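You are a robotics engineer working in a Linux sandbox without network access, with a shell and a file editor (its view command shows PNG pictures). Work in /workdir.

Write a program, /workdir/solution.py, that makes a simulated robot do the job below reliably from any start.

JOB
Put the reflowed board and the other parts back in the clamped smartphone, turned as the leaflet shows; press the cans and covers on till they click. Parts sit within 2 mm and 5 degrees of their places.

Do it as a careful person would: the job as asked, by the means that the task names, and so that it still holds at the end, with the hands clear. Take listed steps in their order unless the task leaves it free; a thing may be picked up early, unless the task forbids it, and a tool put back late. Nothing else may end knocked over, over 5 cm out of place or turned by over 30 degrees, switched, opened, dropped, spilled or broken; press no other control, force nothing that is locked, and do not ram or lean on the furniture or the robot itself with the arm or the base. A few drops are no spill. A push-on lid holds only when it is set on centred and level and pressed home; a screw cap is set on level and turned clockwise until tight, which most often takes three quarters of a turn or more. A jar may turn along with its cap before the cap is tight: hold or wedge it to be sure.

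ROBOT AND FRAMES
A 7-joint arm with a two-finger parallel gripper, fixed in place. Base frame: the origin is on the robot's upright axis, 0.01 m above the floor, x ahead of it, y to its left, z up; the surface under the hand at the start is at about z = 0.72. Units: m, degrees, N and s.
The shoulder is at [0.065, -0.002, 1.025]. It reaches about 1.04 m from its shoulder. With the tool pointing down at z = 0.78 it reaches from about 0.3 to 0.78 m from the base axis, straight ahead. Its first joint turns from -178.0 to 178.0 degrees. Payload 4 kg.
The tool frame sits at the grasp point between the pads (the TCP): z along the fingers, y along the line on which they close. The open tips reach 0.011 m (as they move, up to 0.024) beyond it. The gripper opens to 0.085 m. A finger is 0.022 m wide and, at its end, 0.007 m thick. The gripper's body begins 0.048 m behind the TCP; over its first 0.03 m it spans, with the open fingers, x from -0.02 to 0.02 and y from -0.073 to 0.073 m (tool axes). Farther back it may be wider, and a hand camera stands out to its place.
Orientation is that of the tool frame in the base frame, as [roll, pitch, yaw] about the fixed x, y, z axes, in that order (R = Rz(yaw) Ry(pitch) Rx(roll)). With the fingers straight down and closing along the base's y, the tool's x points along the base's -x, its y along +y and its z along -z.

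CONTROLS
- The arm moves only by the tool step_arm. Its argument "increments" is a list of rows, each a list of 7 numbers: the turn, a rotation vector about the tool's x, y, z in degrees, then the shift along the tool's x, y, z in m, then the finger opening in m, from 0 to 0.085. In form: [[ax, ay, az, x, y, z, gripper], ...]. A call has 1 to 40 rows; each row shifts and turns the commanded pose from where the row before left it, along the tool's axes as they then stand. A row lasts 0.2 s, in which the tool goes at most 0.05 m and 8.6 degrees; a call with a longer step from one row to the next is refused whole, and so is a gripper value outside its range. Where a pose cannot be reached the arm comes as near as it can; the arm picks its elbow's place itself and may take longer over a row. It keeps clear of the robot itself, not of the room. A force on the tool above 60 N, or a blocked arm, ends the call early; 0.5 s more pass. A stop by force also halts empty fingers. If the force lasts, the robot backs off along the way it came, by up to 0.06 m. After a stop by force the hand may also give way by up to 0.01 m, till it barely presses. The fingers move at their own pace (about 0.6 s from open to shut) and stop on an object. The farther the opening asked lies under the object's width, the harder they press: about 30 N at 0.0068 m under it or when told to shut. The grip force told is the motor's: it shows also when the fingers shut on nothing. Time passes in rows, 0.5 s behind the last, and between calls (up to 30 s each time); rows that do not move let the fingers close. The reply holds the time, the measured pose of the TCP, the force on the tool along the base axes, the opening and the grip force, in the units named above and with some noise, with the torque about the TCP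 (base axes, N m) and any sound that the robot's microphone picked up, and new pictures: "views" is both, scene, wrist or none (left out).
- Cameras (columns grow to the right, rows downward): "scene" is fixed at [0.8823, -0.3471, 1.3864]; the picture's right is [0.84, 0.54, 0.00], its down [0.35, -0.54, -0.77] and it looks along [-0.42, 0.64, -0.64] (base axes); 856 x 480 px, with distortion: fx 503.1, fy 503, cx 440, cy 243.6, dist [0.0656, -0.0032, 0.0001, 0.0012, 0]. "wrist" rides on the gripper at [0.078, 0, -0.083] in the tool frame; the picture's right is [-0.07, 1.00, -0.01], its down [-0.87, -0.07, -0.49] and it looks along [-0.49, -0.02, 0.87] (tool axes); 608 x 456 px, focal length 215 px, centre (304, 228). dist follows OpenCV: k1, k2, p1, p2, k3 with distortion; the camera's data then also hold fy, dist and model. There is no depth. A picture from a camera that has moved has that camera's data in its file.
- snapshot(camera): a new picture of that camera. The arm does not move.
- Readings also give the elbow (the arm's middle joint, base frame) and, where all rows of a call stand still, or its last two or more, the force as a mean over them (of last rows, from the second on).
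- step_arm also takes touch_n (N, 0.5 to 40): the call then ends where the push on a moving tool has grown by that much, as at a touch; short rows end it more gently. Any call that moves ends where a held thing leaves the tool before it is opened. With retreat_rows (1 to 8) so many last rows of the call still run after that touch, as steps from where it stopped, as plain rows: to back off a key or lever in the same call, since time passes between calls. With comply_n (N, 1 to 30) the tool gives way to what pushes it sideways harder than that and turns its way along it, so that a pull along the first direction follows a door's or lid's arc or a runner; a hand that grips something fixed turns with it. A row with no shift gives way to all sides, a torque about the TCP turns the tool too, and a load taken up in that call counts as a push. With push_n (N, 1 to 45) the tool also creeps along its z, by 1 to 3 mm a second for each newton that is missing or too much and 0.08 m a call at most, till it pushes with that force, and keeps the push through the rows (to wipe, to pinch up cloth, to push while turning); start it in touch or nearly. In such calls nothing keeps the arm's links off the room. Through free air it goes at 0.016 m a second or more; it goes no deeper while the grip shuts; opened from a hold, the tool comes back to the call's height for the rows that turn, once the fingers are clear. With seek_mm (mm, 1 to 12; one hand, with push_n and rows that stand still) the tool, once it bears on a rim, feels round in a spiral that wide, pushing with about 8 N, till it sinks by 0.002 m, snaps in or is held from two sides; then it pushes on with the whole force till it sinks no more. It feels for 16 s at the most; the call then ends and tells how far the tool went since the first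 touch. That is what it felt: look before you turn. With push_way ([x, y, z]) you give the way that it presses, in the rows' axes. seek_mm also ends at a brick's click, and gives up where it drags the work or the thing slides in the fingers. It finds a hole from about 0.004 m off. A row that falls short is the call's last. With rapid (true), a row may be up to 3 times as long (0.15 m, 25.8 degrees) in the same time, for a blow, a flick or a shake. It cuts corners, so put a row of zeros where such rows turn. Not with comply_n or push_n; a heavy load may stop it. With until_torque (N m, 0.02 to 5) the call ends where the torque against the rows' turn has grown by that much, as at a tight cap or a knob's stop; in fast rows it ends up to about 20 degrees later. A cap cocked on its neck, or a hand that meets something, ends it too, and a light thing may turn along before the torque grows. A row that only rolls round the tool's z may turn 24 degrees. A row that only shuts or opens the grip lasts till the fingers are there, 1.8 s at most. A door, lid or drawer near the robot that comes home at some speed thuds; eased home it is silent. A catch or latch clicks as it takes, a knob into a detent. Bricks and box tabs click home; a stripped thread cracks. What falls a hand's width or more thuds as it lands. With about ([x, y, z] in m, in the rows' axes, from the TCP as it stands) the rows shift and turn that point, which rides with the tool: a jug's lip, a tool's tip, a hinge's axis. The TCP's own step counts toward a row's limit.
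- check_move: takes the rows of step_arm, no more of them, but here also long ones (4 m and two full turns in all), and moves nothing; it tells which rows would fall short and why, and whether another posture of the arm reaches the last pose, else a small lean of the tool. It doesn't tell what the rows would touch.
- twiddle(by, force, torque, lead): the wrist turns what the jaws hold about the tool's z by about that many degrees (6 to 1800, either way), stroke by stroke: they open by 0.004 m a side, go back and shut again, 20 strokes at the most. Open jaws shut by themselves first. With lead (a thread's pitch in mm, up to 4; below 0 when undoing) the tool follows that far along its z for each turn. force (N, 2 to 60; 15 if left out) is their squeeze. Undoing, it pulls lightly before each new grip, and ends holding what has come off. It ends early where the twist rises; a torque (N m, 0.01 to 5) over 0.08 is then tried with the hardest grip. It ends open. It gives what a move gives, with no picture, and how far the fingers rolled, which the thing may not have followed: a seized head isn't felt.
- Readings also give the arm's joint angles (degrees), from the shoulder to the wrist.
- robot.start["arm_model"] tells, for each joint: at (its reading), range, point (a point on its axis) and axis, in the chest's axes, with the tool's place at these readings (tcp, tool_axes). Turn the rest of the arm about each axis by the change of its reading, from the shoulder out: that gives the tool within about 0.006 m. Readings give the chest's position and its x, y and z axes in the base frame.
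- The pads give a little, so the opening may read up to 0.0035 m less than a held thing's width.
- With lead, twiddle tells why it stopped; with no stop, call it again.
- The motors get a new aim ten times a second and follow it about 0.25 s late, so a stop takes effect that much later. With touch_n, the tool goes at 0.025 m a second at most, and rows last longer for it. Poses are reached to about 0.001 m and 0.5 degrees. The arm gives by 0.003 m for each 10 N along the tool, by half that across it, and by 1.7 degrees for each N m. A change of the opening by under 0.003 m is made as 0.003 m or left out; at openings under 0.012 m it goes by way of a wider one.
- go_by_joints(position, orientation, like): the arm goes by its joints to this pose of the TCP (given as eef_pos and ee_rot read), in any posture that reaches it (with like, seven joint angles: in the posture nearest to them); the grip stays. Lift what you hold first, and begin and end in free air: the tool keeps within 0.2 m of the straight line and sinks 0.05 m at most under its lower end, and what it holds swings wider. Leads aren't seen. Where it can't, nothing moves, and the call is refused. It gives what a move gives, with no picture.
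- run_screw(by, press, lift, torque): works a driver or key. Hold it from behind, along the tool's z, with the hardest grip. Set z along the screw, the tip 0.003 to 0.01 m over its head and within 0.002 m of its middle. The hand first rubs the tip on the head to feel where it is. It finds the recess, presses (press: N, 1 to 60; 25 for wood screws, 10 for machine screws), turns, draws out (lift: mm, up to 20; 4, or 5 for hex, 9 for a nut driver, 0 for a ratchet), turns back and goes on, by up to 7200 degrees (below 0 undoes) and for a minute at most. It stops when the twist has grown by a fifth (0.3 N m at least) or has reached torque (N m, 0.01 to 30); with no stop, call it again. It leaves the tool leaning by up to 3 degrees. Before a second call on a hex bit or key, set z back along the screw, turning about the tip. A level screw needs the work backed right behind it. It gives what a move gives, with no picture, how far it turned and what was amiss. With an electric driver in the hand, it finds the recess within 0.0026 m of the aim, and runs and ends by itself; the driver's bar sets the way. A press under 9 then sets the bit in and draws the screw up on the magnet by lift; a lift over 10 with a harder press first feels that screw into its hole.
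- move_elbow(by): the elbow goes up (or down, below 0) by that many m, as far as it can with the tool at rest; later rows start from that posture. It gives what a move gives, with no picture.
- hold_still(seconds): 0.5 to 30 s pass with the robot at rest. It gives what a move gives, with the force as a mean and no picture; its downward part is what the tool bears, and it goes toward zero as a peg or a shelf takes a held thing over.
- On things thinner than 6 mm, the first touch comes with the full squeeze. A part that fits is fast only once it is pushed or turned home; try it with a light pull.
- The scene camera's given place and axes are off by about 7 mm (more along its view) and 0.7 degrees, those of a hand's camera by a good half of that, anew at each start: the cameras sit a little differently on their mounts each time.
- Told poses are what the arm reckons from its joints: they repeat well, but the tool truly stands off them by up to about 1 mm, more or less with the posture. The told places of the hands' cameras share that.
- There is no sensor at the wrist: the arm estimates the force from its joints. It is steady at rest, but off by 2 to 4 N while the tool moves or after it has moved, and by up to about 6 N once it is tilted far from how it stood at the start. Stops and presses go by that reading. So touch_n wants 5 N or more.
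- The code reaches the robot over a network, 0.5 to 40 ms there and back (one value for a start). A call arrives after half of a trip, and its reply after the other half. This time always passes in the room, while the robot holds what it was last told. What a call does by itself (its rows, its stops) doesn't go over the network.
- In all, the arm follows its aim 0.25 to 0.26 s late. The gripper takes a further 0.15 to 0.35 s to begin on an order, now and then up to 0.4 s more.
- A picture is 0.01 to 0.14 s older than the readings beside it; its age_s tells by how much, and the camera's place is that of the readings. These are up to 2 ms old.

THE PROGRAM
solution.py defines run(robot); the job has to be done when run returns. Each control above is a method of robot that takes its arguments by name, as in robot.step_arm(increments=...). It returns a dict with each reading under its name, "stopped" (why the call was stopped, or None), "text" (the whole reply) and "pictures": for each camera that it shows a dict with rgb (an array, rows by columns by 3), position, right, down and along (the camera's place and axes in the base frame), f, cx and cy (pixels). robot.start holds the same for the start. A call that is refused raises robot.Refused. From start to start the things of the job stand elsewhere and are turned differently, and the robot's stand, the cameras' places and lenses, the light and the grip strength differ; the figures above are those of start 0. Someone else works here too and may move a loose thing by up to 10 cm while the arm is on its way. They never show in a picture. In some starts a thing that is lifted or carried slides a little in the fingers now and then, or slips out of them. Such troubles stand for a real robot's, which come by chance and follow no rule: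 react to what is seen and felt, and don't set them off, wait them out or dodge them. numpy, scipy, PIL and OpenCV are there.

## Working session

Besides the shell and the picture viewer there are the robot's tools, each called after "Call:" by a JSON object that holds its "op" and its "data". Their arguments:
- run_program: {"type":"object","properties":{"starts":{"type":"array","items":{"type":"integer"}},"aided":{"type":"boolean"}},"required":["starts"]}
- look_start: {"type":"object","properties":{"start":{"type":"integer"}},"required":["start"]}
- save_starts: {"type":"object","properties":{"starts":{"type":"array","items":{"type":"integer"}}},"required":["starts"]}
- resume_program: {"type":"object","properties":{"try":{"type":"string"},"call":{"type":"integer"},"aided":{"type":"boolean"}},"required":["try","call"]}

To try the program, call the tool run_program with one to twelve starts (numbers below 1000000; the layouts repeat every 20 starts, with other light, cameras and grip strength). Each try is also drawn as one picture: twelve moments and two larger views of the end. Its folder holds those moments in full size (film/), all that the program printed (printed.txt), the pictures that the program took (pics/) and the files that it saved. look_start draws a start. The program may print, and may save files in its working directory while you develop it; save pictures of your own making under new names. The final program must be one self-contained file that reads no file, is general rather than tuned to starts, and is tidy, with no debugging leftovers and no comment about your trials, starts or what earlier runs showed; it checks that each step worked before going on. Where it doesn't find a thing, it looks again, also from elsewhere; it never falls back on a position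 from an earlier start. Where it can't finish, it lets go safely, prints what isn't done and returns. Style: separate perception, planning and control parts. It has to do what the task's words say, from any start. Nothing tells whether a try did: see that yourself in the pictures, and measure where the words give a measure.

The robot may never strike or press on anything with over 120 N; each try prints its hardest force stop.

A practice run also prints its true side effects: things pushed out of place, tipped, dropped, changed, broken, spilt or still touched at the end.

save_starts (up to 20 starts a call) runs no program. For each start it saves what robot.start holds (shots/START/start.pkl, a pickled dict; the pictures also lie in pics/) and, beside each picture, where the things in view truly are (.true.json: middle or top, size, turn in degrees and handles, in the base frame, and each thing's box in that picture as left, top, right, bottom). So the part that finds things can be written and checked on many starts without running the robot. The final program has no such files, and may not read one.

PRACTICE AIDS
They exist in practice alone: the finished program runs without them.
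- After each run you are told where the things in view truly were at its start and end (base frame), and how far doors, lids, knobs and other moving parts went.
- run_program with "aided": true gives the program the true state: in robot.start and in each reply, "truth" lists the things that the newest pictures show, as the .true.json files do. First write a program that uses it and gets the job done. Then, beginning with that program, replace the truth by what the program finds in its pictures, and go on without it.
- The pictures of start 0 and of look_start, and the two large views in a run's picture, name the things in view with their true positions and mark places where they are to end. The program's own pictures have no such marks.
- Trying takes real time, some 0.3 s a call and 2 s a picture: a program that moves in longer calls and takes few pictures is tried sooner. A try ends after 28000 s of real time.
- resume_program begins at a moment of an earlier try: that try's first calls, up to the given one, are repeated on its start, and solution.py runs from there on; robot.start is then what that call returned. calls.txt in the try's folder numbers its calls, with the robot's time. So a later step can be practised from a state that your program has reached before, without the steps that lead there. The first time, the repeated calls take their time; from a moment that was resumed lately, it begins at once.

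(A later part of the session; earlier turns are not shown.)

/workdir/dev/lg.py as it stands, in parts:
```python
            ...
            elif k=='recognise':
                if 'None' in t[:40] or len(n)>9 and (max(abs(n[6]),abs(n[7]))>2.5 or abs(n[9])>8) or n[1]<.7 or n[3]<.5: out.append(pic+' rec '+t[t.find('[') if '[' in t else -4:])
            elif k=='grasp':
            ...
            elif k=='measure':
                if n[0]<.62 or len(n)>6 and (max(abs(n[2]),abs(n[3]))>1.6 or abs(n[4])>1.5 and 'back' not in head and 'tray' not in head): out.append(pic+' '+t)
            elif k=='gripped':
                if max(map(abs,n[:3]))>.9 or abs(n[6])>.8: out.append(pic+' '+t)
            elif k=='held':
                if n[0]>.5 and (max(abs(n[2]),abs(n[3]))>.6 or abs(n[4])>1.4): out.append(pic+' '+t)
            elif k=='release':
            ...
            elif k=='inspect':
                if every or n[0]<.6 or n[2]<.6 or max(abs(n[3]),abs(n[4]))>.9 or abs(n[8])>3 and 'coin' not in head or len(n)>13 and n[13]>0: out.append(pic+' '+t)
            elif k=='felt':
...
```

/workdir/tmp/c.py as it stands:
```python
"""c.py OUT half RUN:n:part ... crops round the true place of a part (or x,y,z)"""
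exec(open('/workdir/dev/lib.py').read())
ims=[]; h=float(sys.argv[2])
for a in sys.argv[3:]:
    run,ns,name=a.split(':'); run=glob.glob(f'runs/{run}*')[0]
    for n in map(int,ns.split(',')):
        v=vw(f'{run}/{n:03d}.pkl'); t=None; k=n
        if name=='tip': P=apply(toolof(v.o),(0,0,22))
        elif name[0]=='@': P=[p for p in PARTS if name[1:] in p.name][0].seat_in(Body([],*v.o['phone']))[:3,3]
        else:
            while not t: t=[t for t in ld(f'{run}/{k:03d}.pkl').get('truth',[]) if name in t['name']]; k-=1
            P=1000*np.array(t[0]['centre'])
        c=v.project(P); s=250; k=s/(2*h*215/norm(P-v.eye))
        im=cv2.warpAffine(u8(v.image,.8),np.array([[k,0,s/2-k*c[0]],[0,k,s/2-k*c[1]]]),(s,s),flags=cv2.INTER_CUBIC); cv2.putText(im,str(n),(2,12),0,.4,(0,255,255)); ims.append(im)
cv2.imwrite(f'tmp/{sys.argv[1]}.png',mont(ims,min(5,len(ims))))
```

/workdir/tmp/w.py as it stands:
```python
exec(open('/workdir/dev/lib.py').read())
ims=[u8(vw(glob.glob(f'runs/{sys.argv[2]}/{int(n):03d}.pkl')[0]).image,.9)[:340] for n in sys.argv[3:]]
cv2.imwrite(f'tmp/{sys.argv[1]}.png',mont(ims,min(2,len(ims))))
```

```bash
cd /workdir && sed -i "s/if n\[0\]<.62 or len(n)>6 and (max(abs(n\[2\]),abs(n\[3\]))>1.6/if n[0]<.5 or len(n)>6 and (max(abs(n[2]),abs(n[3]))>2.4/; s/or n\[1\]<.7 or n\[3\]<.5: out/or n[5]<.42: out/; s/if max(map(abs,n\[:3\]))>.9 or/if max(map(abs,n[:3]))>1.3 or/; s/>.6 or abs(n\[4\])>1.4)/>.8 or abs(n[4])>2.1)/; s/if every or n\[0\]<.6 or n\[2\]<.6/if every or n[0]<.6 and 'selfie' not in head or n[2]<.5/" dev/lg.py && python dev/lg.py 028 | sed -E 's/([0-9]\.[0-9])[0-9]+/\1/g; s/ +/ /g' | cut -c1-520
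```

```text
## 028_start20 17 attempts
50/16 reflowed main board: 82/22 inspect 0.7 883 0.7 [-0.1 -1.9 1.9 -2.4 1.7 -1.6] true [-0.4 -2.6 -0.6 -1.2 3]; 90/22 drag -1.0 [1.9 0.1 0 0 0 -1.6]
113/24 small shield can: 145/30 inspect 1. 192 0.9 [0.0 -0.3 1.1 -1.3 4.9 3.6] true [0.4 -0.2 0.9 2.8 0]; 153/30 drag -0.9 [-0.0 -0.3 0 0 0 3.6]; 168/32 drag -0.9 [0.0 -0.6 0 0 0 -1.2]; 183/34 drag -1.0 [0.1 -0.6 0 0 0 -0.0]
298/52 macro camera: 300/53 rec [0.2 0.7 90 0.6 0.6 0.4] [0 0.4 0.5 3.5 0 0]
380/64 selfie camera: 382/65 rec [0.2 0.8 42 0.3 0.3 0.3] [0.4 0 0.5 0.2 0 0]; 386/67 search None None; 390/69 search [0.3 0.6 109 0.5 0.5 0.4] [0.3 0.5 0.1 -0.1 1.4 0]; 394/71 search None None; 398/73 search None None; 402/75 search None None; 406/77 search None None; 410/79 search None None; 414/81 search None None; 418/83 search None None; 422/85 search None None; 426/87 search None None; 430/89 search None None; 434/91 search None None; 438/93 search None None; 442/95 search None None; 446/97 search None None; 
729/152 phone battery: 746/156 held 0.8 153 [-1.0 -0.0 0.6] [-0.1 0.2 0.0]
867/174 card tray: 909/178 pushed -0.7 [13.9 1.0 0.3]
912/178 back cover: 929/181 touched -1.1 [-1.5 0.5 -0.5]; 930/181 gripped [-0.0 -1.5 -0.2 0.0 -0.2 -0.2] -0.0 18.9
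## 028_start26 19 attempts
358/62 earpiece: 377/66 touched 8.8 [0.9 0.2 0.2]; 385/68 inspect 0.6 178 0.7 [-0.3 1.4 0.4 1.8 0.0 1.4] true [-0.4 2.7 -0.4 -0.3 151]; 392/68 drag 0.7 [0.3 1.4 0 0 0 1.4]; 406/70 inspect 0.5 111 0.5 [-0.3 0.1 -0.6 -2.5 0.4 2.5] true [-0.4 -0.1 -0.4 -0.3 180]
455/76 audio jack: 486/82 inspect 0.9 94 0.9 [-2.0 0.4 1.7 8.6 4.6 23.9] true [-189 35.8 -14.3 105.7 0]; 494/82 drag -1.1 [2.0 0.3 0 0 0 24.0]
598/96 phone battery: 614/99 ! stopped: the held thing left the tool; the commanded pose is now the measured one; 615/99 TROUBLE it slipped out of the fingers
618/99 phone battery: 622/101 search [0.6 0.9 301 0.8 0.8 0.9] [-58.9 30.4 -7.5 67.3 3.1 0]; 622/101 pinch 25. -76.4 to 25. 40.3 tilt 3.1 3.1 depth 6.3; 633/101 touched -1.7 [0 -1.3 0.5]; 634/101 gripped [-0.5 0.0 1.5 0.0 0.1 0.0] 0.0 16.8
652/101 phone battery: 656/103 search [0.7 0.9 224 0.8 0.8 0.9] [0.3 -0.2 -0 179.9 0.3 0]
792/124 card tray: feed 0 0.7 True [25.2 0.2 1.3 -0.1 -1.4 -0.0] [3.1 -0.0 -0.2]; fed True [13.3 -0.2 0.0 -0.1 -1.5 -0.0] [4.2 -1.7 -0]; 838/128 pushed -0.5 [16.7 3.3 1.5]
841/128 back cover: 855/131 gripped [-0.5 0.7 2.9 -0.4 -0.0 0.0] 0.1 16.2; 859/132 held 0.8 269 [0.0 -0.0 2.6] [0.6 1.4 -0.2]
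## 028_start39 17 attempts
592/98 lower cover: 623/104 inspect 0.9 140 0.9 [0.2 0.9 2.1 0.9 -0.6 -0.2] true [-0.2 0 1.1 -0 0]
690/114 card tray: 733/118 pushed -1.2 [18.2 -1 0.2]
736/118 back cover: 753/121 gripped [-0.7 1.1 2.4 -0.0 -0.1 -0.1] -0.2 17.9
## 028_start45 17 attempts
90/22 small shield can: 96/25 measure 1. 162 [0.3 0.5 1.8 -0.1 0.1 0] level -15.0
548/92 phone battery: grasp [0 2.0 18.8] -90 lean 6. depth 5.3 cost 7.1; 561/95 gripped [0.1 -1.7 -0.0 0.1 -0.2 0.0] -0.5 18.7; 565/96 held 0.9 130 [-1.1 -0.1 0.3] [-0.1 -0.3 -0.0]
684/114 card tray: 724/118 pushed -0.5 [15.5 -0.0 -0.8]
727/118 back cover: 742/121 touched -0.9 [0.6 -1 -0.3]; 747/122 held 0.9 224 [-0.8 -0.3 2.2] [1.0 -0.0 0.1]
## 028_start55 23 attempts
51/16 reflowed main board: 66/19 ! stopped in row 3: the held thing left the tool; the commanded pose is now the measured one; 67/19 TROUBLE it slipped out of the fingers
70/19 reflowed main board: 74/21 search [0.5 0.8 1031 0.7 0.6 0.7] [0.1 0.5 8.7 -0.5 19 19]; 74/21 pinch 25. 15.5 to 25. 13.5 tilt 19.0 19.0 depth 10.0; 86/21 touched -0.5 [0.6 1.5 -0.8]; 87/21 gripped [-0.1 0.5 0.1 0.1 0.2 0.0] -2.3 0; 87/21 TROUBLE the fingers did not get hold of it
93/21 reflowed main board: 97/23 search [0.6 0.8 1000 0.7 0.7 0.7] [-0.5 -0.6 8.1 -0.4 17 17]; 97/23 pinch 25. -73.8 to 25. -76.1 tilt 17.0 17.0 depth 9.2; 109/23 gripped [-2.1 0.2 4.5 0.2 -0.1 -0] -0.4 17.4
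124/23 reflowed main board: 128/25 search [0.6 0.9 1006 0.7 0.7 0.8] [0.3 -0.2 0.2 0.1 0.2 0]
167/30 small shield can: grasp [-2.5 0 17.9] 0 lean 6. depth 7.8 cost 8.7
469/76 port board: 501/82 inspect 0.6 167 0.8 [-0.1 0.9 0.1 2.5 -0.5 4.1] true [-0.3 1.2 0.1 2.3 8]; felt 0.8; 517/82 drag 0.6 [-0.9 0.2 0 0 0 4.1]
661/102 phone battery: 678/106 held 0.7 131 [-1.4 -0.1 1.1] [-0.4 -0.6 -0.1]
751/116 board cover: 768/120 held 0.6 136 [0.8 0.2 -0.3] [0.0 0.7 -0.0]
799/124 card tray: feed 0 0.7 True [26.5 0.2 0.7 0.0 -0.8 -0.1] [3.1 1.9 -0.2]; feed 0 -0.3 True [26.4 0.5 -0.1 0.0 -0.7 -0.0] [2.1 0.8 0.1]; feed 0 1.7 True [24.9 0.0 2.0 0.0 -0.6 0.0] [2.7 -1.0 0.7]; feed 1 0.7 True [26.5 1.0 0.8 0.0 -0.7 -0.1] [3.1 0.2 -1.7]; feed -1 0.7 True [24.9 -0.8 0.9 0.0 -0.7 -0.0] [3.0 0.5 -0.8]; feed 0 -1.3 True [26.1 -0.3 -1.2 0.0 -0.8 -0.1] [3.0 1.3 -0.3]; feed 0 2.7 True [24.0 -0.1 2.7 0.0 -0.8 -0.1] [4.4 -0.2 -0.6]; 850/128 TROUBLE it does not go into its slot
861/128 card tray: 865/130 search [0.8 0.8 296 0.9 0.9 0.9] [0.4 -1.4 0.6 -0.1 2.8 0]; 905/133 pushed -0.7 [15.6 -3.3 1.3]
908/133 back cover: 922/136 touched 5.6 [0 0.1 -1.4]; 922/136 TROUBLE something is in the way of the fingers
926/136 back cover: 930/138 search [0.6 0.9 647 0.9 0.8 0.9] [-0.5 0.6 3.2 0.1 5.4 5]; 942/140 touched 6.1 [0.1 -0.9 -1.4]; 942/140 TROUBLE something is in the way of the fingers
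946/140 back cover: 950/142 search [0.6 0.9 651 0.9 0.9 0.9] [-0.2 0.1 3.3 -0.3 5.3 5]; 964/144 touched 0.1 [-1.2 -0.8 -0.8]; 965/144 gripped [-0.3 1.7 -0.8 -0.1 0.0 0.0] 0.1 17.3; 969/145 held 0.8 290 [-0.2 -0.0 2.4] [0.4 -2.7 -0.4]
## 028_start56 16 attempts
48/16 reflowed main board: 65/20 held 0.8 376 [-1.3 0.0 -0.2] [0.3 -1.5 -1.6]
186/38 wide camera: 188/39 rec None; 192/41 search None None; 196/43 search None None; 200/45 search None None; 204/47 search None None; 208/49 search None None; 212/51 search None None; 216/53 search None None; 220/55 search None None; 224/57 search None None; 228/59 search None None; 232/61 search None None; 236/63 search None None; 240/65 search None None; 244/67 search None None; 248/69 search None None; 252/71 search None None; 256/73 search None None; 260/75 search None None; 264/77 search None None; 268/79 s
370/101 selfie camera: 401/107 inspect 0.4 24 0.8 [0.5 0.9 -0.0 -0 0 0.0] true [-1.2 -0.2 -0 4.2 0]; felt 6.8; 416/107 drag 0.1 [-0.5 0.9 0 0 0 0.0]
776/161 card tray: feed 0 0.7 True [25.3 0.2 0.8 0.0 -0.0 -0.2] [2.9 -0.3 1.5]; 823/165 pushed -0.8 [15.3 3.9 2.4]
```

```bash
cd /workdir && export OMP_NUM_THREADS=1 && sed -n '374,381p' runs/028_start26/calls_log.txt | cut -c1-150; echo; sed -n '403,409p' runs/028_start56/calls_log.txt | cut -c1-150; python dev/lg.py 028_start55 -p card | grep -v feed | cut -c1-120; grep "phone \[" runs/028_start55/log.txt | cut -c1-100; python tmp/c.py c28a 22 028_start56:39,41:wide 028_start26:68,70:@earp 028_start55:128,133:tip 028_start55:21,23:reflow 028_start20:65,67:selfie; python tmp/w.py w28a 028_start56 39 41
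```

```text
373 477.0 [599.3 371.8 803.3] err [307.34 -151.95 -0.04] [-179.9, 0.2, -45.6] F [0.2, 0.0, -0.4] gap 6.3 35.1 
374 477.7 [599.3 371.8 803.4] err [-0.19 0.08 -0.15] [-179.9, 0.2, -45.6] F [0.1, 0.1, -0.3] gap 6.3 34.9 
375 479.4 [599.3 371.7 803.2] err [-0.19 -0.02 -0.35] [-179.9, 0.2, -45.6] F [0.4, -0.3, -0.4] gap 6.3 35.5 
376 480.1 [599.5 371.9 800.9] err [0.21 -0.06 -0.05] [-179.9, 0.2, -45.6] F [0.5, -0.3, -0.3] gap 6.3 34.8 
377 481.5 [599.3 371.6 799.6] err [0.01 -0.36 1.15] [-179.9, 0.2, -45.6] F [0.9, 0.2, 0.2] gap 6.3 34.7 
378 482.2 [599.4 371.8 800.4] err [0.04 0.19 0.85] [-179.9, 0.2, -45.6] F [0.8, 0.2, 0.2] gap 6.3 34.4 
379 483.5 [599.5 371.9 800.7] err [0.14 0.29 1.15] [-179.9, 0.2, -45.6] F [1.0, 0.1, 0.3] gap 9.9 0.1 
380 485.3 [599.1 371.5 806.6] err [-0.4 -0.39 -0.05] [-179.9, 0.2, -45.6] F [0.8, -0.3, 0.8] gap 9.9 0.0 

402 537.8 [595.4 364.8 801.4] err [40.76 43.83 -0.26] [180.0, 0.1, -42.9] F [-0.6, 2.7, 2.8] gap 84.7 0.1 
403 539.8 [595.3 364.8 801.3] err [-0.28 -0.17 -0.36] [179.9, 0.1, -42.9] F [-0.5, 2.7, 2.9] gap 0.0 30.7 
404 540.7 [595.3 364.6 792.7] err [-0.28 -0.37 -0.36] [179.9, 0.1, -42.9] F [-0.6, 2.5, 2.6] gap 0.0 31.2 
405 541.4 [595.3 364.8 791.6] err [-0.28 -0.17 0.04] [179.9, 0.1, -42.9] F [0.0, 1.8, 3.6] gap 0.0 30.7 
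406 542.2 [595.5 364.9 790.4] err [-0.08 -0.07 0.34] [179.9, 0.1, -42.9] F [-0.2, 1.5, 2.7] gap 0.0 30.6 
407 542.9 [598.6 366.4 795.4] err [3.02 1.43 6.84] [-179.3, 0.0, -42.9] F [2.6, 3.0, 5.9] gap 0.0 30.1 
408 543.8 [595.4 364.8 801.4] err [-0.18 -0.17 -0.26] [179.9, 0.1, -42.9] F [0.5, 1.9, 2.1] gap 0.0 30.6 
## 028_start55 23 attempts
799/124 ===== card tray 52.334
801/125 recognise card tray [0.8 0.97 148 0.97 0.95 0.84] [-0.4 -0.9 1.9 -0.3 0.4 0]
801/125 grasp [20.78 -0 18.82] 180 lean 0 depth 7.336 cost 14.575
805/127 measure 0.959 296 [-0.2 -0.9 1.1 -0.2 0.1 0] level -15.419
812/127 gripped [0.12 0.12 -0.07 0.1 0.2 -0.06] 0.416 17.1
816/128 held 0.508 130 [0.18 -0.32 0.11] [-0.14 -0.39 3.97]
850/128 TROUBLE it does not go into its slot
857/128 release [-0.16 -0.21 0.81] 17.
858/128 opened 3.4 0 [-1.5 0 -1.2]
861/128 ===== card tray 53.122
865/130 search [0.8 0.87 296 0.97 0.95 0.94] [0.4 -1.4 0.6 -0.1 2.8 0]
865/130 grasp [20.78 -0 18.82] 180 lean 0 depth 7.336 cost 14.585
869/132 measure 0.963 296 [0.6 -1.3 1.1 -0.1 0.1 0] level -15.366
876/132 gripped [-0.21 -0.17 0.04 -0.1 0.1 0.12] 0.416 16.8
880/133 held 0.651 126 [0.08 0.1 -0.57] [-0.04 -0.03 1]
892/133 fed False [5.28 -0.28 0.26 -0.19 -0.2 -0.09] [1.9 -0.06 0.2]
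905/133 pushed -0.718 [15.68 -3.35 1.39]
34/8 phone [594.61 186.1 755.93 0.01 -0.05 -91.35] 1.028 mount [1.52 -0.08 4.77 0.33 0.07 0.08] gain
```

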